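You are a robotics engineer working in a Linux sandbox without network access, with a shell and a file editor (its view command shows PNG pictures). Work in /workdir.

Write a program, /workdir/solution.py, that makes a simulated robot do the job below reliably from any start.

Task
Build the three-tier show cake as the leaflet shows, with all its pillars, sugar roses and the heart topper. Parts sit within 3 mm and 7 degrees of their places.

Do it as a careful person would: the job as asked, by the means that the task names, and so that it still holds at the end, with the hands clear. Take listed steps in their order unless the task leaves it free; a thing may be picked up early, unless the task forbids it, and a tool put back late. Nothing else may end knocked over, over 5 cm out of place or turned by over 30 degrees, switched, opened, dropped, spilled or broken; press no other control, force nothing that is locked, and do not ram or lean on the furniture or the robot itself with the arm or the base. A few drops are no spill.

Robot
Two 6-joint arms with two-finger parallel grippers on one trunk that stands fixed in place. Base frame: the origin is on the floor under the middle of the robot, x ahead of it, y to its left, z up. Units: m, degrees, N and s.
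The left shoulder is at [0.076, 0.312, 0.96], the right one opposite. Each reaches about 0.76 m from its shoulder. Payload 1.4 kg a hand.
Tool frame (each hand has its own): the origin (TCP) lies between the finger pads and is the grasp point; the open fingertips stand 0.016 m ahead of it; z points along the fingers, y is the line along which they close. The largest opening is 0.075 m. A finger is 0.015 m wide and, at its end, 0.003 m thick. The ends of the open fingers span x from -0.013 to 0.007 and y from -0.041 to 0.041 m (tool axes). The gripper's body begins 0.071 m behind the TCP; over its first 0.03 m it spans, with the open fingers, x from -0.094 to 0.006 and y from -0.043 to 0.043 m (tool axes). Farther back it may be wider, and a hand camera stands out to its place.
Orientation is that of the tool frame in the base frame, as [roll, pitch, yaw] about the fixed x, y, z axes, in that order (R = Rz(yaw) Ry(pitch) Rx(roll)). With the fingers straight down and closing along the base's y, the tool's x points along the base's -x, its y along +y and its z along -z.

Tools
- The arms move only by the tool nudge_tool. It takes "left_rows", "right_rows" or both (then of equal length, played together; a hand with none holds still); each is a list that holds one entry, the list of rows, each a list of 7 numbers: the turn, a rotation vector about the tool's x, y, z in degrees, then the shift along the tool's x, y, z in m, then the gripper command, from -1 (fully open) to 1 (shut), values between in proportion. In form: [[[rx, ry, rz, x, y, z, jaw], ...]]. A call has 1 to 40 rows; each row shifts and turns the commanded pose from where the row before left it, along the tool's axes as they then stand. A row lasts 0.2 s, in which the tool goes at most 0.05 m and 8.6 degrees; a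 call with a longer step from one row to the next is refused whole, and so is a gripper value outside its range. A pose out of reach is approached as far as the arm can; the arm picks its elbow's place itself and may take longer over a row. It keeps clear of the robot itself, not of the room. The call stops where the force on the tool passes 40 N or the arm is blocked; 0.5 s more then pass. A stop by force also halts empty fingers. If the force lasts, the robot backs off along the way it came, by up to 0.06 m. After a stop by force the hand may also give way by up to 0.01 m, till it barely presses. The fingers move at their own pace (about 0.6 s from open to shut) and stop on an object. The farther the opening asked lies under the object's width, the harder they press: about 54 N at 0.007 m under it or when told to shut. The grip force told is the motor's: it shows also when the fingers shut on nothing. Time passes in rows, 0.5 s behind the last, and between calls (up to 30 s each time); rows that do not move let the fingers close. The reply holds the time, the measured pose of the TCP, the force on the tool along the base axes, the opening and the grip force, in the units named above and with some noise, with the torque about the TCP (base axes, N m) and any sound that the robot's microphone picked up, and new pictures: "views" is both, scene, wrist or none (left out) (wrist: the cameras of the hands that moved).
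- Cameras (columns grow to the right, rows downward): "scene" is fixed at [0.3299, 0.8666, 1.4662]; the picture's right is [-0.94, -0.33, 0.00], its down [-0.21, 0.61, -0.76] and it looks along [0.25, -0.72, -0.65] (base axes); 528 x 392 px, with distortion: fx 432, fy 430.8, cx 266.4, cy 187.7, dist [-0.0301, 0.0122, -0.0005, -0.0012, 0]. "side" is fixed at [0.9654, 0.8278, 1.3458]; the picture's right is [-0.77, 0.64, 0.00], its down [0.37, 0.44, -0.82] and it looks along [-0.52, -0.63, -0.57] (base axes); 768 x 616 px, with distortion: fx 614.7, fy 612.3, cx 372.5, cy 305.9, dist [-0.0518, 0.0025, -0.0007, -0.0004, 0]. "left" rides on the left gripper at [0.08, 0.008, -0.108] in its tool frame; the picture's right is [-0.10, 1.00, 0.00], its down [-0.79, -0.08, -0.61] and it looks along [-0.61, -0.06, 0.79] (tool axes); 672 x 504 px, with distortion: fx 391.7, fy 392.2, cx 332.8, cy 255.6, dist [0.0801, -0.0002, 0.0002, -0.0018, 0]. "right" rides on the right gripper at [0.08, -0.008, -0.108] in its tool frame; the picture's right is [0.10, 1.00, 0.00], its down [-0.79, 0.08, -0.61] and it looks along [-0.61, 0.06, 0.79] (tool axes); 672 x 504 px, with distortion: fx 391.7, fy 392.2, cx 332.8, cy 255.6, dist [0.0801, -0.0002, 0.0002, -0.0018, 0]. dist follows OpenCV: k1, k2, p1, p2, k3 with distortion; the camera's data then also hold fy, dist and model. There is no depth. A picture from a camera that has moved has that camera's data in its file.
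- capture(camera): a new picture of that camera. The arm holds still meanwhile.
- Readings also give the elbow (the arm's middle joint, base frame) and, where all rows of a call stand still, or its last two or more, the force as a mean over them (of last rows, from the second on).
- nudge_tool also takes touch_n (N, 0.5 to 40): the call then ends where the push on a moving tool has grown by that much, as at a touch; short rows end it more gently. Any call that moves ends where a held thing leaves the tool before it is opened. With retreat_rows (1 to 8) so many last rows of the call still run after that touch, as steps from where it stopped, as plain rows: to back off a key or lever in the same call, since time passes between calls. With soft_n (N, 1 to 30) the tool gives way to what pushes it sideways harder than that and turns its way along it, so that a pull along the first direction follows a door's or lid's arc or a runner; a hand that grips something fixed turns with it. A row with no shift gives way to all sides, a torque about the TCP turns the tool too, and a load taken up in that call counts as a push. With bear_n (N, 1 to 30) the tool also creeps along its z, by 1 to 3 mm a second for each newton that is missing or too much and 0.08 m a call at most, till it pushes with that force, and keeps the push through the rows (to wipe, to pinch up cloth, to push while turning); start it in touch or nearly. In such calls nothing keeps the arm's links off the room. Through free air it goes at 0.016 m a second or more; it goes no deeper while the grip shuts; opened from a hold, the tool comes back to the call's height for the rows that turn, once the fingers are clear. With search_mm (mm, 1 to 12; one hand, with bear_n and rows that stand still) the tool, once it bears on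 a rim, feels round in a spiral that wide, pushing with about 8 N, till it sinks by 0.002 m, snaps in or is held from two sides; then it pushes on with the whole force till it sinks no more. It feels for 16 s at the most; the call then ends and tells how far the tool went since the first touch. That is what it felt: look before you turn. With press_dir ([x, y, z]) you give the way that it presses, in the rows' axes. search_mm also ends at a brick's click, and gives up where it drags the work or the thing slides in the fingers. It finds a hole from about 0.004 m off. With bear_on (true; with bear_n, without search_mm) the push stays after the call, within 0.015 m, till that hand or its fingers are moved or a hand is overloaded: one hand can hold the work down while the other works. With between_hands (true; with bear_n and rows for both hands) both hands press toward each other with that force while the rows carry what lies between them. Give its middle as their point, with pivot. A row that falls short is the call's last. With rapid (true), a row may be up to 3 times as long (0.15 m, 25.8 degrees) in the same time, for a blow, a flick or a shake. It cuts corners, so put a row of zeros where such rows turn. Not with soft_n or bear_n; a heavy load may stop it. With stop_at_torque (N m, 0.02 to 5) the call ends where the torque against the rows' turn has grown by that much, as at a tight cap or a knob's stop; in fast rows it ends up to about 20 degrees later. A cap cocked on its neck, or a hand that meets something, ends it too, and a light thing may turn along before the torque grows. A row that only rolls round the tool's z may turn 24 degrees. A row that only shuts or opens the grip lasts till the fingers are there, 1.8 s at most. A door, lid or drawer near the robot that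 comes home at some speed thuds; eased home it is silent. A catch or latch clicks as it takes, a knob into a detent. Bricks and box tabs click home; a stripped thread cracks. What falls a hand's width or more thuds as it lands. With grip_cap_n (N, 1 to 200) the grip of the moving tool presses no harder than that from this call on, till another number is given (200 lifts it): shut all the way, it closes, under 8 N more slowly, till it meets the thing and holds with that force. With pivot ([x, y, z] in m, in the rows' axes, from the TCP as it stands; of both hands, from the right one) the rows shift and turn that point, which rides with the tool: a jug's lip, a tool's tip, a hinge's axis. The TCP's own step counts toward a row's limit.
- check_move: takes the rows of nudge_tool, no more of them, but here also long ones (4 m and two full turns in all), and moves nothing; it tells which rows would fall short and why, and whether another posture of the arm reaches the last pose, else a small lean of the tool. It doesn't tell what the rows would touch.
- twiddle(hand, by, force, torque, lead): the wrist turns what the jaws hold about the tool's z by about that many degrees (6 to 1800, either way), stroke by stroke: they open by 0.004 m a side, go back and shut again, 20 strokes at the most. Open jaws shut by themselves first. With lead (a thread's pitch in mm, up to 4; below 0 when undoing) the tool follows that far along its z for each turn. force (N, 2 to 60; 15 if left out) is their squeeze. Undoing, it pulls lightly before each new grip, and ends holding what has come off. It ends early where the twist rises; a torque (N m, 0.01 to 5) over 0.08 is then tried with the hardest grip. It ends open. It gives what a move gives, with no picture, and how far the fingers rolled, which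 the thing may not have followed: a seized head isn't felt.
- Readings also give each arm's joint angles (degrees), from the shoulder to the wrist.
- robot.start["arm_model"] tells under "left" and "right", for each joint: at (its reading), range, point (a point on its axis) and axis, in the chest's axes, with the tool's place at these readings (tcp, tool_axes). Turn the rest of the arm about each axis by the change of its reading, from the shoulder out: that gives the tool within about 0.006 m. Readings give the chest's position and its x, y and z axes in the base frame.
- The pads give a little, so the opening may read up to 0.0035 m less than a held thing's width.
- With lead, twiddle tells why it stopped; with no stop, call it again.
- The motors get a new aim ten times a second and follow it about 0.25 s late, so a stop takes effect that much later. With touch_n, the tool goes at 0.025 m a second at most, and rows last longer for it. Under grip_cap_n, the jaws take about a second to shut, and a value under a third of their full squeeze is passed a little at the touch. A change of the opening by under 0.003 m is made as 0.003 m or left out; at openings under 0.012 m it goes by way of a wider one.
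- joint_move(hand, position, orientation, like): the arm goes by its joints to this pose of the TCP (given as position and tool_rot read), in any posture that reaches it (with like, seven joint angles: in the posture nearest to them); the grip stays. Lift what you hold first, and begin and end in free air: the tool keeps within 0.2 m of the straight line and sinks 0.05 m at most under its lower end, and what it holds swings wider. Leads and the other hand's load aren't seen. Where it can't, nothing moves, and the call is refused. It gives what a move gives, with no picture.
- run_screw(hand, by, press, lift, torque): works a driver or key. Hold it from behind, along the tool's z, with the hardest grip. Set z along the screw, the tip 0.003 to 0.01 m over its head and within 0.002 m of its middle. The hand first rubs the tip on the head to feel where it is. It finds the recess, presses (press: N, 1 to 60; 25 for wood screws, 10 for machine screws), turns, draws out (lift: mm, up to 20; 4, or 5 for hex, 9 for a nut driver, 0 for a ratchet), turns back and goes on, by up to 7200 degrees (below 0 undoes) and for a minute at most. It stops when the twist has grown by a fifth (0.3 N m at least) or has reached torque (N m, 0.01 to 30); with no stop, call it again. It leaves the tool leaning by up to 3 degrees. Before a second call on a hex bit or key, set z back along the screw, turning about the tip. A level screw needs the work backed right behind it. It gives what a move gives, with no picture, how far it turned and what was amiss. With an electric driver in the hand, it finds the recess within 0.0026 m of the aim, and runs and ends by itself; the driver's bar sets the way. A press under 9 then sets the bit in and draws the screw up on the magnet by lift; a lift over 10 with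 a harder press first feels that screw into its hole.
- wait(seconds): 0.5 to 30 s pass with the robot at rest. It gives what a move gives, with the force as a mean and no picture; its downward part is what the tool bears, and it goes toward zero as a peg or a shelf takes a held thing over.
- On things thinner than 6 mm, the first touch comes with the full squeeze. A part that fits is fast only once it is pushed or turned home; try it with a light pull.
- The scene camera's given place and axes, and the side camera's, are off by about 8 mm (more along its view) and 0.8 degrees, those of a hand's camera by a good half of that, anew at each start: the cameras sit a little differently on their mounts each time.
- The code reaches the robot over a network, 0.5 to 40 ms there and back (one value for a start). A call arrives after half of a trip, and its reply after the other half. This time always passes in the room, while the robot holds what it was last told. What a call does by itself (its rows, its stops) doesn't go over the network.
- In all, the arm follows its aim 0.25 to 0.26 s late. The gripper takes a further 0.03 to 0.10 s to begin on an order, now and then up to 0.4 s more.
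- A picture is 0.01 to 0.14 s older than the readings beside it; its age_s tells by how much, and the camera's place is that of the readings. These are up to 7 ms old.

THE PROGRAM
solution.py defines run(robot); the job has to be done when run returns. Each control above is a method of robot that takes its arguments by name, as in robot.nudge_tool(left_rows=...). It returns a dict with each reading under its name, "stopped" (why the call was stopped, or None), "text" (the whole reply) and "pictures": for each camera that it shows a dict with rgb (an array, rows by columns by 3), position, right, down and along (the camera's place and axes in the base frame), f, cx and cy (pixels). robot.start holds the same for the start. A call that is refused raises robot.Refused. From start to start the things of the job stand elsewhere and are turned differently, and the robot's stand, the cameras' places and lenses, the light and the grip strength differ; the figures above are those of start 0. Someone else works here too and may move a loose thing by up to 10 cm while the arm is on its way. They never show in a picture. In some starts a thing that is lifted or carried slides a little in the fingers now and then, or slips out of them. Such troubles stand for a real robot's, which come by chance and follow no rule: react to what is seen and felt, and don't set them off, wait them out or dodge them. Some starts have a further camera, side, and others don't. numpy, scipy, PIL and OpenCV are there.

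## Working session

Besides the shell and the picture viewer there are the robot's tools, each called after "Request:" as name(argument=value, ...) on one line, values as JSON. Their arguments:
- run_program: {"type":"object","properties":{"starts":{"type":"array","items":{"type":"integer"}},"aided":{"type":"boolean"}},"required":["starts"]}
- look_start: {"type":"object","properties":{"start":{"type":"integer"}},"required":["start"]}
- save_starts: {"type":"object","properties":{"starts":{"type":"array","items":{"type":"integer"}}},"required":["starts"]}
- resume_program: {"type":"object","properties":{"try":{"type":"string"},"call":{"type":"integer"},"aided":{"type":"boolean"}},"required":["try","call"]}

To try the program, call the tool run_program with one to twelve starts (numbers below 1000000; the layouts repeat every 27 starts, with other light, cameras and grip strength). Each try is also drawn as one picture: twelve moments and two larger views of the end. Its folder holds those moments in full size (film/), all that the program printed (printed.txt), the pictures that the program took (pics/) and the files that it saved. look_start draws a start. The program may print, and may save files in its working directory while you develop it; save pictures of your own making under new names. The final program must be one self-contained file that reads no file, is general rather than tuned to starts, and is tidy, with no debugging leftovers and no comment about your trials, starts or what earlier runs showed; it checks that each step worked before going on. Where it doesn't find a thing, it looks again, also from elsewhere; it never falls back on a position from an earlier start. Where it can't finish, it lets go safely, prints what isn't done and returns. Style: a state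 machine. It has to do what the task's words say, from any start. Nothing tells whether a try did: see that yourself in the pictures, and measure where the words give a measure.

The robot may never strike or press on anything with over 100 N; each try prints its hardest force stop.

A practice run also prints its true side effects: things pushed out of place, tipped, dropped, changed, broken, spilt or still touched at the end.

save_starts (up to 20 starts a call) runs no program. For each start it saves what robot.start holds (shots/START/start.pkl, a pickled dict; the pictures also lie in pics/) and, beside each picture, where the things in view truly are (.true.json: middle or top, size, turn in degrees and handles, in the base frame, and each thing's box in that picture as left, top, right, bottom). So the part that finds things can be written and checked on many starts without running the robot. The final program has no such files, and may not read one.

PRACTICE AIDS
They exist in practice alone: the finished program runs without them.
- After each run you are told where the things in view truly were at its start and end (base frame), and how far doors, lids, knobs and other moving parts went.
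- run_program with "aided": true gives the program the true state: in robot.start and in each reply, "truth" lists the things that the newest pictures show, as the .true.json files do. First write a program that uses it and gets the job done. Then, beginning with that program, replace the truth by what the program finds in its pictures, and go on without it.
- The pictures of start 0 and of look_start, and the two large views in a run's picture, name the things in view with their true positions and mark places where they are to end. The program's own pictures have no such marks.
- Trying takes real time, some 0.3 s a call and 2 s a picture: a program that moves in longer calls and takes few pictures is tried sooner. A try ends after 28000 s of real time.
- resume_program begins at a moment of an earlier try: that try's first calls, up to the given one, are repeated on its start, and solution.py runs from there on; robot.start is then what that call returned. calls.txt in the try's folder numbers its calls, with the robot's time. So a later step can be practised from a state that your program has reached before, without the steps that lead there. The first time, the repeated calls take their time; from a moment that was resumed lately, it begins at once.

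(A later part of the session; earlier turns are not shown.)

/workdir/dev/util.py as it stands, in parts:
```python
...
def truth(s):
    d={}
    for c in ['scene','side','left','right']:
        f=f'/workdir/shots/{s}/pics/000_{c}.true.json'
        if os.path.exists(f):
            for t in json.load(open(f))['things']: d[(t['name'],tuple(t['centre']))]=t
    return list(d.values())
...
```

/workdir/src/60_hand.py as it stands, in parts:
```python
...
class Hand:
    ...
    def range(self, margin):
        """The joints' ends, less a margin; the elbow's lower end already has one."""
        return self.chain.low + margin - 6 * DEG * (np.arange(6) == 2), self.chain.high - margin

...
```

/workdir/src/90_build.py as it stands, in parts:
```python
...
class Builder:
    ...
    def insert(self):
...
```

Request:
run_program(starts=[297,309,310,311,312,313,314,315,316,317,318,319])

```text
start 297: the program ran to its end; ended at 770 s after 555 calls; force stops 0; side effects: none; picture: runs/024_start297/film.png
truly, at the start (base frame, m): large dummy tier middle [0.609, 0.034, 0.783], turned -94.0 degrees; medium dummy tier middle [0.57, 0.42, 0.803], turned -61.0 degrees; small dummy tier middle [0.478, -0.335, 0.798], turned -43.0 degrees; long pillar middle [0.469, 0.271, 0.794], turned 87.0 degrees; short pillar middle [0.466, 0.215, 0.786], turned 87.0 degrees; long pillar middle [0.527, 0.268, 0.794], turned 87.0 degrees; short pillar middle [0.524, 0.212, 0.786], turned 87.0 degrees; long pillar middle [0.584, 0.265, 0.794], turned 87.0 degrees; short pillar middle [0.581, 0.209, 0.786], turned 87.0 degrees; pink sugar rose middle [0.472, -0.213, 0.774], turned -120.0 degrees; pink sugar rose middle [0.53, -0.157, 0.774], turned 140.0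 degrees; pink sugar rose middle [0.588, -0.213, 0.774], turned -20.0 degrees; red sugar rose middle [0.472, -0.157, 0.778], turned 90.0 degrees; yellow sugar rose middle [0.53, -0.213, 0.774], turned -70.0 degrees; heart topper middle [0.588, -0.157, 0.793], turned -90.0 degrees; wooden riser middle [0.478, -0.335, 0.758], turned 112.0 degrees
truly, at the end (base frame, m): large dummy tier middle [0.609, 0.034, 0.783], turned -94.0 degrees; medium dummy tier middle [0.608, 0.033, 0.916], turned -94.0 degrees; small dummy tier middle [0.608, 0.034, 1.023], turned -94.0 degrees; long pillar middle [0.655, 0.031, 0.845], turned 86.0 degrees; short pillar middle [0.642, 0.031, 0.965], turned 84.0 degrees; long pillar middle [0.588, 0.075, 0.845], turned 86.0 degrees; short pillar middle [0.593, 0.064, 0.965], turned 86.0 degrees; long pillar middle [0.583, -0.005, 0.845], turned 86.0 degrees; short pillar middle [0.589, 0.005, 0.965], turned 113.0 degrees; pink sugar rose middle [0.644, -0.035, 0.825], turned -123.0 degrees; pink sugar rose middle [0.653, 0.099, 0.825], turned 152.0 degrees; pink sugar rose middle [0.531, 0.039, 0.825], turned -24.0 degrees; red sugar rose middle [0.609, 0.035, 0.829], turned 86.0 degrees; yellow sugar rose middle [0.608, 0.034, 0.953], turned -58.0 degrees; heart topper middle [0.608, 0.034, 1.074], turned -94.0 degrees; wooden riser middle [0.478, -0.335, 0.758], turned 112.0 degrees
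the cake is built
placed 14/14, 555 calls, 196 pictures, 1195 s

start 309: the program ran to its end; ended at 767 s after 539 calls; force stops 0; side effects: none; picture: runs/024_start309/film.png
truly, at the start (base frame, m): large dummy tier middle [0.559, 0.043, 0.783], turned -88.0 degrees; medium dummy tier middle [0.526, 0.44, 0.803], turned -100.0 degrees; small dummy tier middle [0.448, -0.297, 0.798], turned -87.0 degrees; long pillar middle [0.472, 0.273, 0.794], turned 90.0 degrees; short pillar middle [0.472, 0.217, 0.786], turned 90.0 degrees; long pillar middle [0.53, 0.273, 0.794], turned 90.0 degrees; short pillar middle [0.53, 0.217, 0.786], turned 90.0 degrees; long pillar middle [0.588, 0.273, 0.794], turned 90.0 degrees; short pillar middle [0.588, 0.217, 0.786], turned 90.0 degrees; pink sugar rose middle [0.471, -0.193, 0.774], turned -117.0 degrees; pink sugar rose middle [0.526, -0.134, 0.774], turned 143.0 degrees; pink sugar rose middle [0.587, -0.187, 0.774], turned -17.0 degrees; red sugar rose middle [0.468, -0.137, 0.778], turned 93.0 degrees; yellow sugar rose middle [0.529, -0.19, 0.774], turned -67.0 degrees; heart topper middle [0.584, -0.131, 0.793], turned -87.0 degrees; wooden riser middle [0.448, -0.297, 0.758], turned 68.0 degrees
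truly, at the end (base frame, m): large dummy tier middle [0.559, 0.043, 0.783], turned -88.0 degrees; medium dummy tier middle [0.559, 0.043, 0.916], turned -87.0 degrees; small dummy tier middle [0.559, 0.044, 1.023], turned -87.0 degrees; long pillar middle [0.605, 0.045, 0.845], turned 92.0 degrees; short pillar middle [0.593, 0.045, 0.965], turned 90.0 degrees; long pillar middle [0.535, 0.082, 0.845], turned 92.0 degrees; short pillar middle [0.541, 0.072, 0.965], turned 93.0 degrees; long pillar middle [0.538, 0.002, 0.845], turned 92.0 degrees; short pillar middle [0.543, 0.013, 0.965], turned 95.0 degrees; pink sugar rose middle [0.602, -0.022, 0.825], turned -118.0 degrees; pink sugar rose middle [0.596, 0.113, 0.825], turned 144.0 degrees; pink sugar rose middle [0.482, 0.041, 0.825], turned -17.0 degrees; red sugar rose middle [0.56, 0.044, 0.829], turned 92.0 degrees; yellow sugar rose middle [0.559, 0.044, 0.953], turned -46.0 degrees; heart topper middle [0.559, 0.043, 1.074], turned -86.0 degrees; wooden riser middle [0.448, -0.297, 0.758], turned 68.0 degrees
the cake is built
placed 14/14, 539 calls, 184 pictures, 1157 s

start 310: the program ran to its end; ended at 785 s after 560 calls; force stops 0; side effects: none; picture: runs/024_start310/film.png
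truly, at the start (base frame, m): large dummy tier middle [0.56, 0.014, 0.783], turned -90.0 degrees; medium dummy tier middle [0.453, 0.444, 0.803], turned -74.0 degrees; small dummy tier middle [0.667, -0.33, 0.798], turned -86.0 degrees; long pillar middle [0.443, 0.26, 0.794], turned 84.0 degrees; short pillar middle [0.438, 0.204, 0.786], turned 84.0 degrees; long pillar middle [0.501, 0.254, 0.794], turned 84.0 degrees; short pillar middle [0.495, 0.198, 0.786], turned 84.0 degrees; long pillar middle [0.559, 0.248, 0.794], turned 84.0 degrees; short pillar middle [0.553, 0.192, 0.786], turned 84.0 degrees; pink sugar rose middle [0.472, -0.213, 0.774], turned -120.0 degrees; pink sugar rose middle [0.53, -0.157, 0.774], turned 140.0 degrees; pink sugar rose middle [0.588, -0.213, 0.774], turned -20.0 degrees; red sugar rose middle [0.472, -0.157, 0.778], turned 90.0 degrees; yellow sugar rose middle [0.53, -0.213, 0.774], turned -70.0 degrees; heart topper middle [0.588, -0.157, 0.793], turned -90.0 degrees; wooden riser middle [0.453, 0.444, 0.758], turned 81.0 degrees
truly, at the end (base frame, m): large dummy tier middle [0.56, 0.014, 0.783], turned -90.0 degrees; medium dummy tier middle [0.56, 0.015, 0.916], turned -90.0 degrees; small dummy tier middle [0.56, 0.016, 1.023], turned -90.0 degrees; long pillar middle [0.607, 0.014, 0.845], turned 91.0 degrees; short pillar middle [0.594, 0.015, 0.965], turned 90.0 degrees; long pillar middle [0.537, 0.054, 0.845], turned 90.0 degrees; short pillar middle [0.543, 0.045, 0.965], turned 91.0 degrees; long pillar middle [0.537, -0.026, 0.845], turned 90.0 degrees; short pillar middle [0.543, -0.015, 0.965], turned 92.0 degrees; pink sugar rose middle [0.599, 0.083, 0.825], turned -121.0 degrees; pink sugar rose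 middle [0.599, -0.052, 0.825], turned 140.0 degrees; pink sugar rose middle [0.482, 0.015, 0.825], turned -19.0 degrees; red sugar rose middle [0.561, 0.015, 0.829], turned 90.0 degrees; yellow sugar rose middle [0.56, 0.015, 0.953], turned -70.0 degrees; heart topper middle [0.56, 0.016, 1.074], turned -89.0 degrees; wooden riser middle [0.453, 0.444, 0.758], turned 81.0 degrees
the cake is built
placed 14/14, 560 calls, 198 pictures, 1254 s

start 311: the program ran to its end; ended at 838 s after 606 calls; force stops 0; side effects: none; picture: runs/024_start311/film.png
truly, at the start (base frame, m): large dummy tier middle [0.627, 0.018, 0.783], turned -91.0 degrees; medium dummy tier middle [0.474, 0.42, 0.803], turned -95.0 degrees; small dummy tier middle [0.468, -0.364, 0.798], turned -59.0 degrees; long pillar middle [0.462, 0.253, 0.794], turned 91.0 degrees; short pillar middle [0.463, 0.197, 0.786], turned 91.0 degrees; long pillar middle [0.52, 0.254, 0.794], turned 91.0 degrees; short pillar middle [0.521, 0.198, 0.786], turned 91.0 degrees; long pillar middle [0.578, 0.254, 0.794], turned 91.0 degrees; short pillar middle [0.579, 0.198, 0.786], turned 91.0 degrees; pink sugar rose middle [0.472, -0.213, 0.774], turned -120.0 degrees; pink sugar rose middle [0.53, -0.157, 0.774], turned 140.0 degrees; pink sugar rose middle [0.588, -0.213, 0.774], turned -20.0 degrees; red sugar rose middle [0.472, -0.157, 0.778], turned 90.0 degrees; yellow sugar rose middle [0.53, -0.213, 0.774], turned -70.0 degrees; heart topper middle [0.588, -0.157, 0.793], turned -90.0 degrees; wooden riser middle [0.474, 0.42, 0.758], turned 60.0 degrees
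truly, at the end (base frame, m): large dummy tier middle [0.627, 0.018, 0.783], turned -91.0 degrees; medium dummy tier middle [0.627, 0.018, 0.916], turned -91.0 degrees; small dummy tier middle [0.629, 0.018, 1.023], turned -91.0 degrees; long pillar middle [0.673, 0.017, 0.845], turned 89.0 degrees; short pillar middle [0.662, 0.017, 0.965], turned 47.0 degrees; long pillar middle [0.605, 0.058, 0.845], turned 86.0 degrees; short pillar middle [0.612, 0.047, 0.965], turned 88.0 degrees; long pillar middle [0.604, -0.022, 0.845], turned 86.0 degrees; short pillar middle [0.61, -0.012, 0.965], turned 118.0 degrees; pink sugar rose middle [0.666, -0.05, 0.825], turned -120.0 degrees; pink sugar rose middle [0.668, 0.085, 0.825], turned 149.0 degrees; pink sugar rose middle [0.55, 0.019, 0.825], turned -21.0 degrees; red sugar rose middle [0.628, 0.018, 0.829], turned 88.0 degrees; yellow sugar rose middle [0.628, 0.017, 0.953], turned -68.0 degrees; heart topper middle [0.629, 0.017, 1.074], turned -91.0 degrees; wooden riser middle [0.474, 0.42, 0.758], turned 60.0 degrees
the cake is built
placed 14/14, 606 calls, 195 pictures, 1260 s

start 312: the program ran to its end; ended at 820 s after 589 calls; force stops 0; side effects: none; picture: runs/024_start312/film.png
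truly, at the start (base frame, m): large dummy tier middle [0.587, 0.028, 0.783], turned -96.0 degrees; medium dummy tier middle [0.464, 0.423, 0.803], turned -92.0 degrees; small dummy tier middle [0.45, -0.334, 0.798], turned -52.0 degrees; long pillar middle [0.472, 0.273, 0.794], turned 90.0 degrees; short pillar middle [0.472, 0.217, 0.786], turned 90.0 degrees; long pillar middle [0.53, 0.273, 0.794], turned 90.0 degrees; short pillar middle [0.53, 0.217, 0.786], turned 90.0 degrees; long pillar middle [0.588, 0.273, 0.794], turned 90.0 degrees; short pillar middle [0.588, 0.217, 0.786], turned 90.0 degrees; pink sugar rose middle [0.472, -0.213, 0.774], turned -120.0 degrees; pink sugar rose middle [0.53, -0.157, 0.774], turned 140.0 degrees; pink sugar rose middle [0.588, -0.213, 0.774], turned -20.0 degrees; red sugar rose middle [0.472, -0.157, 0.778], turned 90.0 degrees; yellow sugar rose middle [0.53, -0.213, 0.774], turned -70.0 degrees; heart topper middle [0.588, -0.157, 0.793], turned -90.0 degrees; wooden riser middle [0.45, -0.334, 0.758], turned 103.0 degrees
truly, at the end (base frame, m): large dummy tier middle [0.587, 0.028, 0.783], turned -96.0 degrees; medium dummy tier middle [0.587, 0.027, 0.916], turned -96.0 degrees; small dummy tier middle [0.587, 0.027, 1.023], turned 24.0 degrees; long pillar middle [0.633, 0.023, 0.845], turned 85.0 degrees; short pillar middle [0.62, 0.024, 0.965], turned 85.0 degrees; long pillar middle [0.568, 0.07, 0.845], turned 85.0 degrees; short pillar middle [0.573, 0.058, 0.965], turned 82.0 degrees; long pillar middle [0.56, -0.01, 0.845], turned 85.0 degrees; short pillar middle [0.567, 0.0, 0.965], turned 89.0 degrees; pink sugar rose middle [0.62, -0.043, 0.825], turned -125.0 degrees; pink sugar rose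 middle [0.633, 0.092, 0.825], turned 135.0 degrees; pink sugar rose middle [0.51, 0.036, 0.825], turned -25.0 degrees; red sugar rose middle [0.588, 0.029, 0.829], turned 84.0 degrees; yellow sugar rose middle [0.587, 0.028, 0.953], turned -56.0 degrees; heart topper middle [0.587, 0.027, 1.074], turned -96.0 degrees; wooden riser middle [0.449, -0.334, 0.758], turned 104.0 degrees
the cake is built
placed 14/14, 589 calls, 200 pictures, 1263 s

start 313: the program ran to its end; ended at 773 s after 553 calls; force stops 0; side effects: none; picture: runs/024_start313/film.png
truly, at the start (base frame, m): large dummy tier middle [0.617, 0.034, 0.783], turned -88.0 degrees; medium dummy tier middle [0.615, 0.462, 0.803], turned -96.0 degrees; small dummy tier middle [0.639, -0.354, 0.798], turned -90.0 degrees; long pillar middle [0.472, 0.273, 0.794], turned 90.0 degrees; short pillar middle [0.472, 0.217, 0.786], turned 90.0 degrees; long pillar middle [0.53, 0.273, 0.794], turned 90.0 degrees; short pillar middle [0.53, 0.217, 0.786], turned 90.0 degrees; long pillar middle [0.588, 0.273, 0.794], turned 90.0 degrees; short pillar middle [0.588, 0.217, 0.786], turned 90.0 degrees; pink sugar rose middle [0.434, -0.208, 0.774], turned -119.0 degrees; pink sugar rose middle [0.491, -0.152, 0.774], turned 141.0 degrees; pink sugar rose middle [0.55, -0.207, 0.774], turned -19.0 degrees; red sugar rose middle [0.433, -0.152, 0.778], turned 91.0 degrees; yellow sugar rose middle [0.492, -0.208, 0.774], turned -69.0 degrees; heart topper middle [0.549, -0.151, 0.793], turned -89.0 degrees; flower rack middle [0.491, -0.18, 0.758], turned -89.0 degrees
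truly, at the end (base frame, m): large dummy tier middle [0.617, 0.034, 0.783], turned -88.0 degrees; medium dummy tier middle [0.617, 0.033, 0.916], turned -88.0 degrees; small dummy tier middle [0.617, 0.032, 1.023], turned -88.0 degrees; long pillar middle [0.663, 0.035, 0.845], turned 92.0 degrees; short pillar middle [0.651, 0.034, 0.965], turned 102.0 degrees; long pillar middle [0.592, 0.073, 0.845], turned 92.0 degrees; short pillar middle [0.599, 0.062, 0.965], turned 92.0 degrees; long pillar middle [0.595, -0.007, 0.845], turned 92.0 degrees; short pillar middle [0.601, 0.003, 0.965], turned 114.0 degrees; pink sugar rose middle [0.659, -0.032, 0.825], turned -78.0 degrees; pink sugar rose middle [0.654, 0.103, 0.825], turned 150.0 degrees; pink sugar rose middle [0.539, 0.032, 0.825], turned -18.0 degrees; red sugar rose middle [0.617, 0.035, 0.829], turned 92.0 degrees; yellow sugar rose middle [0.617, 0.034, 0.953], turned -69.0 degrees; heart topper middle [0.616, 0.032, 1.074], turned -89.0 degrees; flower rack middle [0.492, -0.179, 0.758], turned -90.0 degrees
the cake is built
placed 14/14, 553 calls, 194 pictures, 1222 s

start 314: the program ran to its end; ended at 791 s after 574 calls; force stops 0; side effects: none; picture: runs/024_start314/film.png
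truly, at the start (base frame, m): large dummy tier middle [0.582, 0.02, 0.783], turned -87.0 degrees; medium dummy tier middle [0.557, 0.427, 0.803], turned -97.0 degrees; small dummy tier middle [0.491, -0.364, 0.798], turned -83.0 degrees; long pillar middle [0.472, 0.256, 0.794], turned 93.0 degrees; short pillar middle [0.475, 0.2, 0.786], turned 93.0 degrees; long pillar middle [0.529, 0.259, 0.794], turned 93.0 degrees; short pillar middle [0.533, 0.203, 0.786], turned 93.0 degrees; long pillar middle [0.587, 0.262, 0.794], turned 93.0 degrees; short pillar middle [0.59, 0.206, 0.786], turned 93.0 degrees; pink sugar rose middle [0.472, -0.213, 0.774], turned -120.0 degrees; pink sugar rose middle [0.53, -0.157, 0.774], turned 140.0 degrees; pink sugar rose middle [0.588, -0.213, 0.774], turned -20.0 degrees; red sugar rose middle [0.472, -0.157, 0.778], turned 90.0 degrees; yellow sugar rose middle [0.53, -0.213, 0.774], turned -70.0 degrees; heart topper middle [0.588, -0.157, 0.793], turned -90.0 degrees; wooden riser middle [0.491, -0.364, 0.758], turned 72.0 degrees
truly, at the end (base frame, m): large dummy tier middle [0.582, 0.02, 0.783], turned -87.0 degrees; medium dummy tier middle [0.582, 0.019, 0.916], turned -87.0 degrees; small dummy tier middle [0.581, 0.019, 1.023], turned -87.0 degrees; long pillar middle [0.629, 0.022, 0.845], turned 92.0 degrees; short pillar middle [0.616, 0.021, 0.965], turned 93.0 degrees; long pillar middle [0.557, 0.058, 0.845], turned 94.0 degrees; short pillar middle [0.563, 0.047, 0.965], turned 95.0 degrees; long pillar middle [0.562, -0.022, 0.845], turned 93.0 degrees; short pillar middle [0.567, -0.012, 0.965], turned 94.0 degrees; pink sugar rose middle [0.618, 0.09, 0.825], turned -99.0 degrees; pink sugar rose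 middle [0.626, -0.045, 0.825], turned 144.0 degrees; pink sugar rose middle [0.505, 0.016, 0.825], turned -17.0 degrees; red sugar rose middle [0.583, 0.02, 0.829], turned 93.0 degrees; yellow sugar rose middle [0.581, 0.019, 0.953], turned -68.0 degrees; heart topper middle [0.582, 0.019, 1.074], turned -87.0 degrees; wooden riser middle [0.491, -0.364, 0.758], turned 72.0 degrees
the cake is built
placed 14/14, 574 calls, 192 pictures, 1222 s

start 315: the program ran to its end; ended at 805 s after 577 calls; force stops 0; side effects: none; picture: runs/024_start315/film.png
truly, at the start (base frame, m): large dummy tier middle [0.612, 0.041, 0.783], turned -86.0 degrees; medium dummy tier middle [0.54, 0.451, 0.803], turned -35.0 degrees; small dummy tier middle [0.518, -0.345, 0.798], turned -55.0 degrees; long pillar middle [0.472, 0.273, 0.794], turned 90.0 degrees; short pillar middle [0.472, 0.217, 0.786], turned 90.0 degrees; long pillar middle [0.53, 0.273, 0.794], turned 90.0 degrees; short pillar middle [0.53, 0.217, 0.786], turned 90.0 degrees; long pillar middle [0.588, 0.273, 0.794], turned 90.0 degrees; short pillar middle [0.588, 0.217, 0.786], turned 90.0 degrees; pink sugar rose middle [0.491, -0.197, 0.774], turned -117.0 degrees; pink sugar rose middle [0.545, -0.138, 0.774], turned 143.0 degrees; pink sugar rose middle [0.606, -0.191, 0.774], turned -17.0 degrees; red sugar rose middle [0.487, -0.142, 0.778], turned 93.0 degrees; yellow sugar rose middle [0.548, -0.194, 0.774], turned -67.0 degrees; heart topper middle [0.603, -0.135, 0.793], turned -87.0 degrees; wooden riser middle [0.518, -0.345, 0.758], turned 100.0 degrees
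truly, at the end (base frame, m): large dummy tier middle [0.612, 0.041, 0.783], turned -86.0 degrees; medium dummy tier middle [0.612, 0.04, 0.916], turned -86.0 degrees; small dummy tier middle [0.612, 0.039, 1.023], turned -86.0 degrees; long pillar middle [0.658, 0.044, 0.845], turned 94.0 degrees; short pillar middle [0.646, 0.042, 0.965], turned 99.0 degrees; long pillar middle [0.586, 0.079, 0.845], turned 94.0 degrees; short pillar middle [0.593, 0.068, 0.965], turned 93.0 degrees; long pillar middle [0.592, -0.001, 0.845], turned 94.0 degrees; short pillar middle [0.597, 0.009, 0.965], turned 119.0 degrees; pink sugar rose middle [0.655, -0.024, 0.825], turned -115.0 degrees; pink sugar rose middle [0.647, 0.111, 0.825], turned 144.0 degrees; pink sugar rose middle [0.534, 0.036, 0.825], turned -16.0 degrees; red sugar rose middle [0.612, 0.041, 0.829], turned 94.0 degrees; yellow sugar rose middle [0.612, 0.041, 0.953], turned -67.0 degrees; heart topper middle [0.611, 0.039, 1.074], turned -86.0 degrees; wooden riser middle [0.518, -0.344, 0.758], turned 101.0 degrees
the cake is built
placed 14/14, 577 calls, 196 pictures, 1231 s

start 316: the program ran to its end; ended at 787 s after 576 calls; force stops 0; side effects: none; picture: runs/024_start316/film.png
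truly, at the start (base frame, m): large dummy tier middle [0.593, 0.033, 0.783], turned -93.0 degrees; medium dummy tier middle [0.505, 0.448, 0.803], turned -46.0 degrees; small dummy tier middle [0.552, -0.357, 0.798], turned -70.0 degrees; long pillar middle [0.472, 0.273, 0.794], turned 90.0 degrees; short pillar middle [0.472, 0.217, 0.786], turned 90.0 degrees; long pillar middle [0.53, 0.273, 0.794], turned 90.0 degrees; short pillar middle [0.53, 0.217, 0.786], turned 90.0 degrees; long pillar middle [0.588, 0.273, 0.794], turned 90.0 degrees; short pillar middle [0.588, 0.217, 0.786], turned 90.0 degrees; pink sugar rose middle [0.454, -0.207, 0.774], turned -122.0 degrees; pink sugar rose middle [0.514, -0.154, 0.774], turned 138.0 degrees; pink sugar rose middle [0.57, -0.212, 0.774], turned -22.0 degrees; red sugar rose middle [0.456, -0.151, 0.778], turned 88.0 degrees; yellow sugar rose middle [0.512, -0.21, 0.774], turned -72.0 degrees; heart topper middle [0.572, -0.156, 0.793], turned -92.0 degrees; wooden riser middle [0.505, 0.448, 0.758], turned 109.0 degrees
truly, at the end (base frame, m): large dummy tier middle [0.593, 0.033, 0.783], turned -93.0 degrees; medium dummy tier middle [0.593, 0.033, 0.916], turned -93.0 degrees; small dummy tier middle [0.592, 0.033, 1.023], turned -93.0 degrees; long pillar middle [0.639, 0.03, 0.845], turned 85.0 degrees; short pillar middle [0.626, 0.031, 0.965], turned 92.0 degrees; long pillar middle [0.572, 0.074, 0.845], turned 87.0 degrees; short pillar middle [0.577, 0.063, 0.965], turned 87.0 degrees; long pillar middle [0.568, -0.006, 0.845], turned 87.0 degrees; short pillar middle [0.574, 0.004, 0.965], turned 86.0 degrees; pink sugar rose middle [0.628, -0.037, 0.825], turned -123.0 degrees; pink sugar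 rose middle [0.637, 0.098, 0.825], turned 138.0 degrees; pink sugar rose middle [0.515, 0.038, 0.825], turned -23.0 degrees; red sugar rose middle [0.593, 0.033, 0.829], turned 86.0 degrees; yellow sugar rose middle [0.592, 0.033, 0.953], turned -75.0 degrees; heart topper middle [0.593, 0.034, 1.074], turned -92.0 degrees; wooden riser middle [0.505, 0.448, 0.758], turned 109.0 degrees
the cake is built
placed 14/14, 576 calls, 195 pictures, 1221 s

start 317: the program ran to its end; ended at 846 s after 617 calls; force stops 0; side effects: none; picture: runs/024_start317/film.png
truly, at the start (base frame, m): large dummy tier middle [0.53, 0.033, 0.783], turned -94.0 degrees; medium dummy tier middle [0.531, 0.406, 0.803], turned -84.0 degrees; small dummy tier middle [0.644, -0.371, 0.798], turned -34.0 degrees; long pillar middle [0.472, 0.273, 0.794], turned 90.0 degrees; short pillar middle [0.472, 0.217, 0.786], turned 90.0 degrees; long pillar middle [0.53, 0.273, 0.794], turned 90.0 degrees; short pillar middle [0.53, 0.217, 0.786], turned 90.0 degrees; long pillar middle [0.588, 0.273, 0.794], turned 90.0 degrees; short pillar middle [0.588, 0.217, 0.786], turned 90.0 degrees; pink sugar rose middle [0.48, -0.204, 0.774], turned -118.0 degrees; pink sugar rose middle [0.536, -0.146, 0.774], turned 142.0 degrees; pink sugar rose middle [0.596, -0.2, 0.774], turned -18.0 degrees; red sugar rose middle [0.478, -0.148, 0.778], turned 92.0 degrees; yellow sugar rose middle [0.538, -0.202, 0.774], turned -68.0 degrees; heart topper middle [0.594, -0.144, 0.793], turned -88.0 degrees; wooden riser middle [0.531, 0.406, 0.758], turned 71.0 degrees
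truly, at the end (base frame, m): large dummy tier middle [0.53, 0.033, 0.783], turned -94.0 degrees; medium dummy tier middle [0.53, 0.033, 0.916], turned -94.0 degrees; small dummy tier middle [0.531, 0.034, 1.023], turned -94.0 degrees; long pillar middle [0.576, 0.03, 0.845], turned 87.0 degrees; short pillar middle [0.565, 0.031, 0.965], turned 86.0 degrees; long pillar middle [0.51, 0.074, 0.845], turned 86.0 degrees; short pillar middle [0.516, 0.064, 0.965], turned 86.0 degrees; long pillar middle [0.505, -0.005, 0.845], turned 87.0 degrees; short pillar middle [0.512, 0.005, 0.965], turned 94.0 degrees; pink sugar rose middle [0.573, 0.099, 0.825], turned -125.0 degrees; pink sugar rose middle [0.566, -0.036, 0.825], turned 135.0 degrees; pink sugar rose middle [0.452, 0.039, 0.825], turned -24.0 degrees; red sugar rose middle [0.531, 0.034, 0.829], turned 86.0 degrees; yellow sugar rose middle [0.53, 0.033, 0.953], turned -73.0 degrees; heart topper middle [0.53, 0.033, 1.074], turned -94.0 degrees; wooden riser middle [0.531, 0.406, 0.758], turned 71.0 degrees
the cake is built
placed 14/14, 617 calls, 202 pictures, 1271 s

start 318: the program ran to its end; ended at 815 s after 609 calls; force stops 0; side effects: none; picture: runs/024_start318/film.png
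truly, at the start (base frame, m): large dummy tier middle [0.584, 0.023, 0.783], turned -85.0 degrees; medium dummy tier middle [0.638, 0.434, 0.803], turned -91.0 degrees; small dummy tier middle [0.636, -0.35, 0.798], turned -64.0 degrees; long pillar middle [0.435, 0.259, 0.794], turned 93.0 degrees; short pillar middle [0.439, 0.203, 0.786], turned 93.0 degrees; long pillar middle [0.493, 0.262, 0.794], turned 93.0 degrees; short pillar middle [0.497, 0.206, 0.786], turned 93.0 degrees; long pillar middle [0.551, 0.266, 0.794], turned 93.0 degrees; short pillar middle [0.554, 0.21, 0.786], turned 93.0 degrees; pink sugar rose middle [0.472, -0.213, 0.774], turned -120.0 degrees; pink sugar rose middle [0.53, -0.157, 0.774], turned 140.0 degrees; pink sugar rose middle [0.588, -0.213, 0.774], turned -20.0 degrees; red sugar rose middle [0.472, -0.157, 0.778], turned 90.0 degrees; yellow sugar rose middle [0.53, -0.213, 0.774], turned -70.0 degrees; heart topper middle [0.588, -0.157, 0.793], turned -90.0 degrees; pillar rack middle [0.495, 0.234, 0.758], turned -87.0 degrees
truly, at the end (base frame, m): large dummy tier middle [0.584, 0.023, 0.783], turned -85.0 degrees; medium dummy tier middle [0.584, 0.022, 0.916], turned -85.0 degrees; small dummy tier middle [0.583, 0.021, 1.023], turned -85.0 degrees; long pillar middle [0.63, 0.027, 0.845], turned 95.0 degrees; short pillar middle [0.617, 0.025, 0.965], turned 110.0 degrees; long pillar middle [0.557, 0.06, 0.845], turned 95.0 degrees; short pillar middle [0.563, 0.049, 0.965], turned 95.0 degrees; long pillar middle [0.564, -0.02, 0.845], turned 96.0 degrees; short pillar middle [0.569, -0.009, 0.965], turned 97.0 degrees; pink sugar rose middle [0.617, 0.094, 0.825], turned -99.0 degrees; pink sugar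 rose middle [0.629, -0.042, 0.825], turned 146.0 degrees; pink sugar rose middle [0.506, 0.016, 0.825], turned -14.0 degrees; red sugar rose middle [0.584, 0.024, 0.829], turned 95.0 degrees; yellow sugar rose middle [0.583, 0.021, 0.953], turned -65.0 degrees; heart topper middle [0.582, 0.022, 1.074], turned -85.0 degrees; pillar rack middle [0.495, 0.234, 0.758], turned -87.0 degrees
the cake is built
placed 14/14, 609 calls, 201 pictures, 1253 s

start 319: the program ran to its end; ended at 773 s after 553 calls; force stops 0; side effects: none; picture: runs/024_start319/film.png
truly, at the start (base frame, m): large dummy tier middle [0.54, 0.021, 0.783], turned -95.0 degrees; medium dummy tier middle [0.525, 0.426, 0.803], turned -46.0 degrees; small dummy tier middle [0.602, -0.337, 0.798], turned -57.0 degrees; long pillar middle [0.457, 0.27, 0.794], turned 90.0 degrees; short pillar middle [0.457, 0.214, 0.786], turned 90.0 degrees; long pillar middle [0.515, 0.27, 0.794], turned 90.0 degrees; short pillar middle [0.515, 0.214, 0.786], turned 90.0 degrees; long pillar middle [0.573, 0.27, 0.794], turned 90.0 degrees; short pillar middle [0.573, 0.214, 0.786], turned 90.0 degrees; pink sugar rose middle [0.472, -0.213, 0.774], turned -120.0 degrees; pink sugar rose middle [0.53, -0.157, 0.774], turned 140.0 degrees; pink sugar rose middle [0.588, -0.213, 0.774], turned -20.0 degrees; red sugar rose middle [0.472, -0.157, 0.778], turned 90.0 degrees; yellow sugar rose middle [0.53, -0.213, 0.774], turned -70.0 degrees; heart topper middle [0.588, -0.157, 0.793], turned -90.0 degrees; wooden riser middle [0.525, 0.426, 0.758], turned 109.0 degrees
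truly, at the end (base frame, m): large dummy tier middle [0.54, 0.021, 0.783], turned -95.0 degrees; medium dummy tier middle [0.541, 0.021, 0.916], turned -94.0 degrees; small dummy tier middle [0.54, 0.021, 1.023], turned -95.0 degrees; long pillar middle [0.586, 0.017, 0.845], turned 86.0 degrees; short pillar middle [0.574, 0.018, 0.965], turned 85.0 degrees; long pillar middle [0.521, 0.063, 0.845], turned 86.0 degrees; short pillar middle [0.526, 0.052, 0.965], turned 85.0 degrees; long pillar middle [0.514, -0.017, 0.845], turned 85.0 degrees; short pillar middle [0.521, -0.007, 0.965], turned 87.0 degrees; pink sugar rose middle [0.585, 0.086, 0.825], turned -126.0 degrees; pink sugar rose middle [0.574, -0.049, 0.825], turned 134.0 degrees; pink sugar rose middle [0.463, 0.028, 0.825], turned -25.0 degrees; red sugar rose middle [0.54, 0.022, 0.829], turned 85.0 degrees; yellow sugar rose middle [0.54, 0.021, 0.953], turned -73.0 degrees; heart topper middle [0.539, 0.021, 1.074], turned -94.0 degrees; wooden riser middle [0.525, 0.426, 0.758], turned 109.0 degrees
the cake is built
placed 14/14, 553 calls, 192 pictures, 1202 s
```

```bash
cd /workdir && python3 dev/rep.py 24 | cut -c1-220; grep -n "small tier" runs/024_start312/log.txt | cut -c1-170 | tail -32; grep -n "turning_cost" src/*.py
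```

```text
start297 END 14 {} minshare 0.18 maxoff 1.3 | prr:align5
start309 END 14 {} minshare 0.75 maxoff 0.9 | 
start310 END 14 {} minshare 0.66 maxoff 1.2 | 
start311 END 14 {} minshare 0.75 maxoff 1.0 | 
start312 END 14 {} minshare 0.32 maxoff 1.2 | rrr:align6 hrt:slid5/1°p184
start313 END 14 {} minshare 0.36 maxoff 0.9 | 
start314 END 14 {} minshare 0.71 maxoff 1.1 | 
start315 END 14 {'failH': 1} minshare 0.64 maxoff 1.4 | 
start316 END 14 {} minshare 0.71 maxoff 1.2 | 
start317 END 14 {} minshare 0.34 maxoff 1.0 | 
start318 END 14 {} minshare 0.15 maxoff 0.7 | prr:align5
start319 END 14 {} minshare 0.14 maxoff 1.8 | 
7:   pic1 L small tier: FAIL r0.12 0.08 moved 0.0mm 0.0deg at [550.0, 100.0, 776.0] yaw 0.0 [('small tier', 0.08)] 3.2s
13:   pic2 R small tier: FAIL r0.33 0.33 moved 0.0mm 0.0deg at [550.0, -80.0, 776.0] yaw 0.0 [('small tier', 0.33)] 4.3s
17:   pic3 L small tier: FAIL r0.31 0.27 moved 0.0mm 0.0deg at [530.0, 360.0, 776.0] yaw 0.0 [('small tier', 0.27)] 0.9s
20:   pic4 R small tier: ok r0.97 0.93 moved 79.6mm 0.5deg at [450.6, -334.7, 776.0] yaw 0.5  4.6s
22:   pic5 L small tier: FAIL r0.32 0.26 moved 0.0mm 0.0deg at [660.0, 330.0, 776.0] yaw 0.0 [('small tier', 0.26)] 3.0s
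24:   pic6 R small tier: FAIL r0.05 0.05 moved 0.0mm 0.0deg at [660.0, -330.0, 776.0] yaw 0.0 [('small tier', 0.05)] 5.9s
29:   pic7 L small tier: FAIL r0.27 0.23 moved 0.0mm 0.0deg at [450.0, 200.0, 776.0] yaw 0.0 [('small tier', 0.23)] 5.2s
34:   pic8 R small tier: ok r0.92 0.86 moved 135.6mm 40.1deg at [452.3, -335.4, 776.0] yaw -40.1  3.8s
789:   pic163 R small tier: ok 0.91 moved 2.5mm 0.1deg at [452.3, -335.6, 776.0] yaw -40.1  0.2s
791:   pic164 R small tier: ok r0.93 0.89 moved 1.0mm 42.1deg at [452.5, -336.0, 776.0] yaw -82.2  2.2s
796:== reach [1048s c469] small tier right tilt 74 cost 6.1 seat small tier
798:   pic166 R small tier: ok 0.95 moved 2.6mm 0.2deg at [452.4, -335.9, 776.0] yaw -82.1  0.1s
800:   pic167 R small tier: ok 0.92 moved 1.3mm 0.4deg at [452.2, -335.9, 776.0] yaw -82.1  0.1s
808:   pic168 R small tier: ok 0.91 moved 1.4mm 0.2deg at [452.2, -336.2, 776.0] yaw -82.2  0.2s
813:   pic169 R small tier: ok 0.91 moved 1.8mm 0.2deg at [452.2, -335.7, 776.0] yaw -82.2  0.1s
817:   pic170 R small tier: ok 0.92 moved 2.2mm 0.2deg at [452.1, -336.4, 776.0] yaw -82.2  0.2s
826:   pic171 R small tier: ok 0.96 moved 3.7mm 6.0deg at [453.3, -335.3, 820.4] yaw -81.1 inhand [7.9, 24.7, 45.8] lean 9.8  0.2s
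831:   pic172 L small tier: ok 0.82 moved 1.4mm 0.5deg at [591.5, 21.4, 1042.2] yaw -6.5 inhand [8.0, 24.5, 45.9] lean 1.2  0.1s
833:   pic173 R small tier: ok 0.88 moved 0.7mm 0.8deg at [592.1, 21.4, 1042.2] yaw -7.1 inhand [7.9, 24.3, 45.9] lean 1.5  0.1s
838:   pic174 L small tier: ok 0.92 moved 1.5mm 0.2deg at [591.6, 27.1, 1022.5] yaw -5.6 inhand [7.7, 24.2, 46.1] lean 0.2  0.1s
840:   pic175 R small tier: ok 0.90 moved 0.7mm 0.5deg at [591.7, 27.4, 1022.7] yaw -5.8 inhand [8.0, 24.2, 45.7] lean 0.2  0.1s
850:   pic176 L small tier: ok 0.85 moved 1.3mm 0.4deg at [591.6, 26.0, 1001.1] yaw -5.9 inhand [7.8, 24.2, 45.8] lean 0.6  0.1s
861:   sits small tier left True ['0.85'] off [0.5, -0.1, -0.0] lean 0.5 yaw 0.1
src/55_things.py:15:    weight, least_leeway, regrip_cost, turning_cost = 0.0, 5.0, 8.0, 0.0
src/55_things.py:125:    least_leeway, regrip_cost, turning_cost = 6.0, 25.0, 4.0
src/70_plan.py:123:    fitting = np.where(AZIMUTHS % (360 / part.symmetry) == 0, part.turning_cost * (AZIMUTHS > 0), np.inf)
```

```bash
cd /workdir && cat src/55_things.py
```

```text
# ---------------------------------------------------------------- the parts and how they may be held

TABLE = 0.74
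OPEN = 75 * MM
ON_TABLE = spread((1, 1, 0), (0, 0, 1))
AZIMUTHS = np.arange(0, 360, 5)


class Part(Body):
    """A thing that goes onto the cake. Its origin lies in the middle of the face that it rests on."""
    symmetry = len(AZIMUTHS)
    peg_spots = [CENTRE]
    weight, least_leeway, regrip_cost, turning_cost = 0.0, 5.0, 8.0, 0.0
    stages, leans = (0.35, 1.0), ()
    hover, tolerance = 7 * MM, 1.5 * MM
    side_view = (2, 9, 17, 26), (25, 15, 35, 5), 0.2
    seat = None
    play = spread((0.3, 0.3, 0.2), (0.6, 0.6, 0))

    def __init__(self, belief, name):
        super().__init__(belief, name, None, offset(z=TABLE + RISER_HEIGHT * MM), ON_TABLE, self.shape_when(loose=False))
        self.homes, self.shunned = [], {}

    @property
    def is_round(self):
        return self.symmetry == len(AZIMUTHS)

    def rest_on(self, seat, yaw):
        self.seat, seat.part, self.shape = seat, self, self.shape_when(loose=False)
        self.attach(seat.parent, seat.value @ frame(about_z(wrap(yaw, 360 / self.symmetry))), self.play)

    def ride_in(self, hand, grip, hold):
        """The fingers have closed on it at about `grip`; they centre it, and it settles toward `hold`."""
        self.seat.part = self.seat = None
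        self.shape, hand.load = self.shape_when(loose=True), self
        local = inverse(hold) @ grip @ inverse(hand.tool.pose) @ self.pose
        local[1, 3] = inverse(hold)[1, 3]
        self.attach(hand.tool, local, spread((0.8, 0.5, 0.8), 1.5))

    def fills(self, gap):
        return abs(gap - self.width) < 9 * MM

    @property
    def peg_tips(self):
        return np.array([(*spot, -self.peg) for spot in self.peg_spots])

    @property
    def corners(self):
        return np.concatenate([hull.corners for hull in self.shape.hulls] + [self.peg_tips])

    @property
    def lift(self):
        """How high over a seat it travels."""
        return self.peg + 2.5 * self.hover

    def approach(self, grasps):
        """Where the open hand comes from, and goes back to."""
        return moved(grasps, 25 * MM * (UP - grasps[..., :3, 2]))

    def holds(self):
        """The grips as they are once the part has settled between the fingers."""
        return self.grips()[0]

    @staticmethod
    def pinches(tilts, pad, tip_heights):
        """Grips that have the part's axis run through the point `pad` of the tool and the fingertips at a height."""
        rotation = tool_rotation(0.0, tilts)
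        position = -rotate(rotation, np.array(pad) * MM)
        position[:, 2] = tip_heights * MM - rotate(rotation, np.array([6.5, 0, 15.5]) * MM)[:, 2]
        return frame(about_z(AZIMUTHS)) @ frame(rotation, position)[:, None]


class Rose(Part):
    peg, squeeze = 22 * MM, 30.0

    def __init__(self, belief, colour):
        self.colour, self.width = colour, (36 if colour == 'red' else 26) * MM
        self.height, self.opening = self.width * 0.73, self.width + 20 * MM
        super().__init__(belief, colour + ' rose')

    def shape_when(self, loose):
        return rose_shape(self.colour, self.width / MM, loose)

    def grips(self):
        tilts = np.arange(15.0, 76, 4)
        grips = self.pinches(tilts, (-3, 0, 8), self.height / MM - 13.5)
        return grips, np.repeat(((tilts - 42) / 25)[:, None] ** 2, len(AZIMUTHS), 1)


class Pillar(Part):
    peg, width, opening, squeeze = 26 * MM, 24 * MM, 44 * MM, 40.0

    def __init__(self, belief, name, height):
        self.height = height * MM
        super().__init__(belief, name)

    def shape_when(self, loose):
        return pillar_shape(self.height / MM, loose)

    def grips(self):
        tilts, depths = combinations(np.arange(20, 85, 4), (26, 34))
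        grips = self.pinches(tilts, (-3, 0, -2), self.height / MM - depths)
        return grips, np.repeat((((tilts - 45) / 25) ** 2 + (34 - depths) / 30)[:, None], len(AZIMUTHS), 1)


class Heart(Part):
    symmetry, peg, width, height, opening, squeeze = 2, 22 * MM, 48 * MM, 55 * MM, 68 * MM, 20.0
    play = spread((0.3, 0.3, 0.2), (0.6, 0.6, 5))

    def shape_when(self, loose):
        return heart_shape(loose)

    def grips(self):
        """By its two edges, from about straight in front or behind."""
        tilts = np.arange(20.0, 89, 3)
        skew = np.abs(wrap(AZIMUTHS, 180))
        cost = ((tilts[:, None] - 45) / 25) ** 2 + np.where(skew <= 5, (skew / 5) ** 2, np.inf)
        return self.pinches(tilts, (-3, 0, 4), 43.5 - 11.5 * np.cos(tilts * DEG) - 9.5 * np.sin(tilts * DEG)), cost


class Tier(Part):
    symmetry, peg, opening, squeeze = 3, 11 * MM, OPEN, 50.0
    least_leeway, regrip_cost, turning_cost = 6.0, 25.0, 4.0
    stages, leans = (0.45, 0.72, 1.0), (1.5, 3.0, 4.5)
    hover, tolerance = 11 * MM, 2.2 * MM
    side_view = (2, 9), (4, 0, 8, 12), 0.25
    play = spread((0.8, 0.8, 0.3), (0.3, 0.3, 1))

    def __init__(self, belief, name, size, weight, peg_spots, hole_spots):
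        self.size, self.weight, self.peg_spots, self.hole_spots = size, weight, peg_spots, hole_spots
        self.height = self.width = size[2] * MM
        super().__init__(belief, name)
        self.riser = Body(belief, 'riser', self, offset(z=-RISER_HEIGHT * MM), spread(), riser_shape())
        self.seat = Seat('riser', self.riser, CENTRE, RISER_HEIGHT)
        self.seat.part, self.homes, self.sure_pose = self, [self.seat], np.eye(4)

    def rest_on(self, seat, yaw):
        super().rest_on(seat, yaw)
        self.sure_pose = self.pose
        if seat in self.homes:
            self.attach(None, self.pose, spread((4, 4, 0), (0, 0, 3)))
            self.riser.attach(self, offset(z=-RISER_HEIGHT * MM), spread())

    def ride_in(self, hand, grip, hold):
        if self.riser.parent:
            self.riser.attach(None, self.riser.pose, ON_TABLE)
        super().ride_in(hand, grip, hold)

    def shape_when(self, loose):
        return tier_shape(*self.size, self.peg_spots, self.hole_spots)

    def approach(self, grasps):
        return moved(grasps, -0.7 * self.size[0] * MM * unit(grasps[..., :3, 2] * (1, 1, 0)))

    def bites(self):
        """Grips with one finger flat on the icing and the other under the plate, and how far those dip as they enter."""
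        plate, radius, height = self.size
        dips, rolls, sides = combinations(range(2, 17, 2), (-90, 90), np.arange(-2, 3) * (20 if radius > 60 else 5))
        tips = np.sqrt(max(radius - 21, 31) ** 2 - np.maximum(np.abs(sides) - 6, 0) ** 2)
        return frame(tool_rotation(0.0, 90.0, rolls), np.c_[-tips - 15.5, sides, 0 * sides + height / 2] * MM), dips

    def holds(self):
        return frame(about_z(AZIMUTHS)) @ self.bites()[0][:, None]

    def grips(self):
        """Dipping fingers enter with the upper one clear of the icing, even if the lower one brushes the plate's rim."""
        holds, dips = self.bites()
        rim = apply(inverse(holds), np.c_[ring_of(self.size[0] * MM, AZIMUTHS), 0 * AZIMUTHS])
        rim = np.where(off_finger(rim) < 0, rim[..., 2], 0).min(1)
        dip = frame(turn(np.outer(dips * DEG, (0, 1, 0))))
        pivot = holds[:, :3, 3] + np.outer(rim, (1, 0, 0)) - self.height / 2 * UP
        grips = frame(position=pivot) @ dip @ frame(position=-pivot) @ holds
        above = apply(grips, [(0, 0, 15.5 * MM)])[:, 0, 2] + OPEN / 2 * np.cos(dips * DEG) - self.height
        room = above + (OPEN - self.height) / 2 / np.cos(dips * DEG)
        grips = moved(grips, np.outer(np.maximum(room / 2, 2 * MM) - above, UP))
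        cost = (dips / 9) ** 2 + (holds[:, 1, 3] / (50 * MM)) ** 2 + (np.maximum(6 * MM - room, 0) / (3 * MM)) ** 2
        beside_caps = off_finger(apply(inverse(self.holds()), self.peg_tips)).min(-1) - Pillar.width / 2
        crowding = np.where(beside_caps > 2 * MM, (np.maximum(8 * MM - beside_caps, 0) / (2.5 * MM)) ** 2, np.inf)
        return frame(about_z(AZIMUTHS)) @ grips[:, None], cost[:, None] + crowding


class Rack(Body):
    def __init__(self, belief, name, hole):
        super().__init__(belief, name, None, offset(z=TABLE), ON_TABLE, rack_shape(hole, []))
        self.hole = hole
        self.seats = [Seat(name, self, spot, RACK_HEIGHT) for spot in RACK_SPOTS]

    def show_empty_holes(self):
        self.shape = rack_shape(self.hole, [seat.value[:2, 3] for seat in self.seats if not seat.part])


class Seat(Solid):
    """Where a part rests on another thing, and the part that rests there."""

    def __init__(self, name, support, spot, height):
        super().__init__(support, offset(*spot, height * MM), None)
        self.name, self.part = name, None
```

```bash
cd /workdir && python3 - <<'EOF'
import sys; sys.path.insert(0,'dev')
from util import truth
import numpy as np
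out={}
for s in range(40):
    T=truth(s)
    for t in T:
        if 'tier' in t['name']: out.setdefault(t['name'],{})[s%27]=t.get('yaw')
for k,v in out.items(): print(k,sorted(round(x+90) for x in v.values() if x is not None))
print([t for t in truth(0) if 'small d' in t['name'] or 'heart' in t['name']])
EOF
```

```text
large dummy tier [-8, -7, -6, -6, -5, -5, -4, -4, -3, -3, -2, -2, -1, -1, 0, 0, 1, 1, 2, 2, 3, 3, 4, 5, 6, 6, 9]
medium dummy tier [-14, -10, -10, -8, -7, -6, -6, -5, -3, -2, -1, 1, 2, 4, 6, 6, 8, 9, 14, 16, 19, 29, 43, 44, 44, 55, 62]
small dummy tier [-6, -4, -4, 0, 3, 4, 7, 11, 11, 16, 19, 19, 20, 26, 31, 33, 34, 35, 37, 38, 47, 49, 52, 56, 57, 57, 60]
[{'name': 'small dummy tier', 'centre': [0.478, -0.335, 0.798], 'size': [0.116, 0.116, 0.067], 'yaw': -43.0, 'tilt': 0, 'foot_top_z': [0.765, 0.832], 'box': [384, 236, 496, 344]}, {'name': 'heart topper', 'centre': [0.588, -0.157, 0.793], 'size': [0.048, 0.018, 0.077], 'yaw': -90.0, 'tilt': 0, 'foot_top_z': [0.754, 0.831], 'box': [571, 337, 616, 377]}]
```

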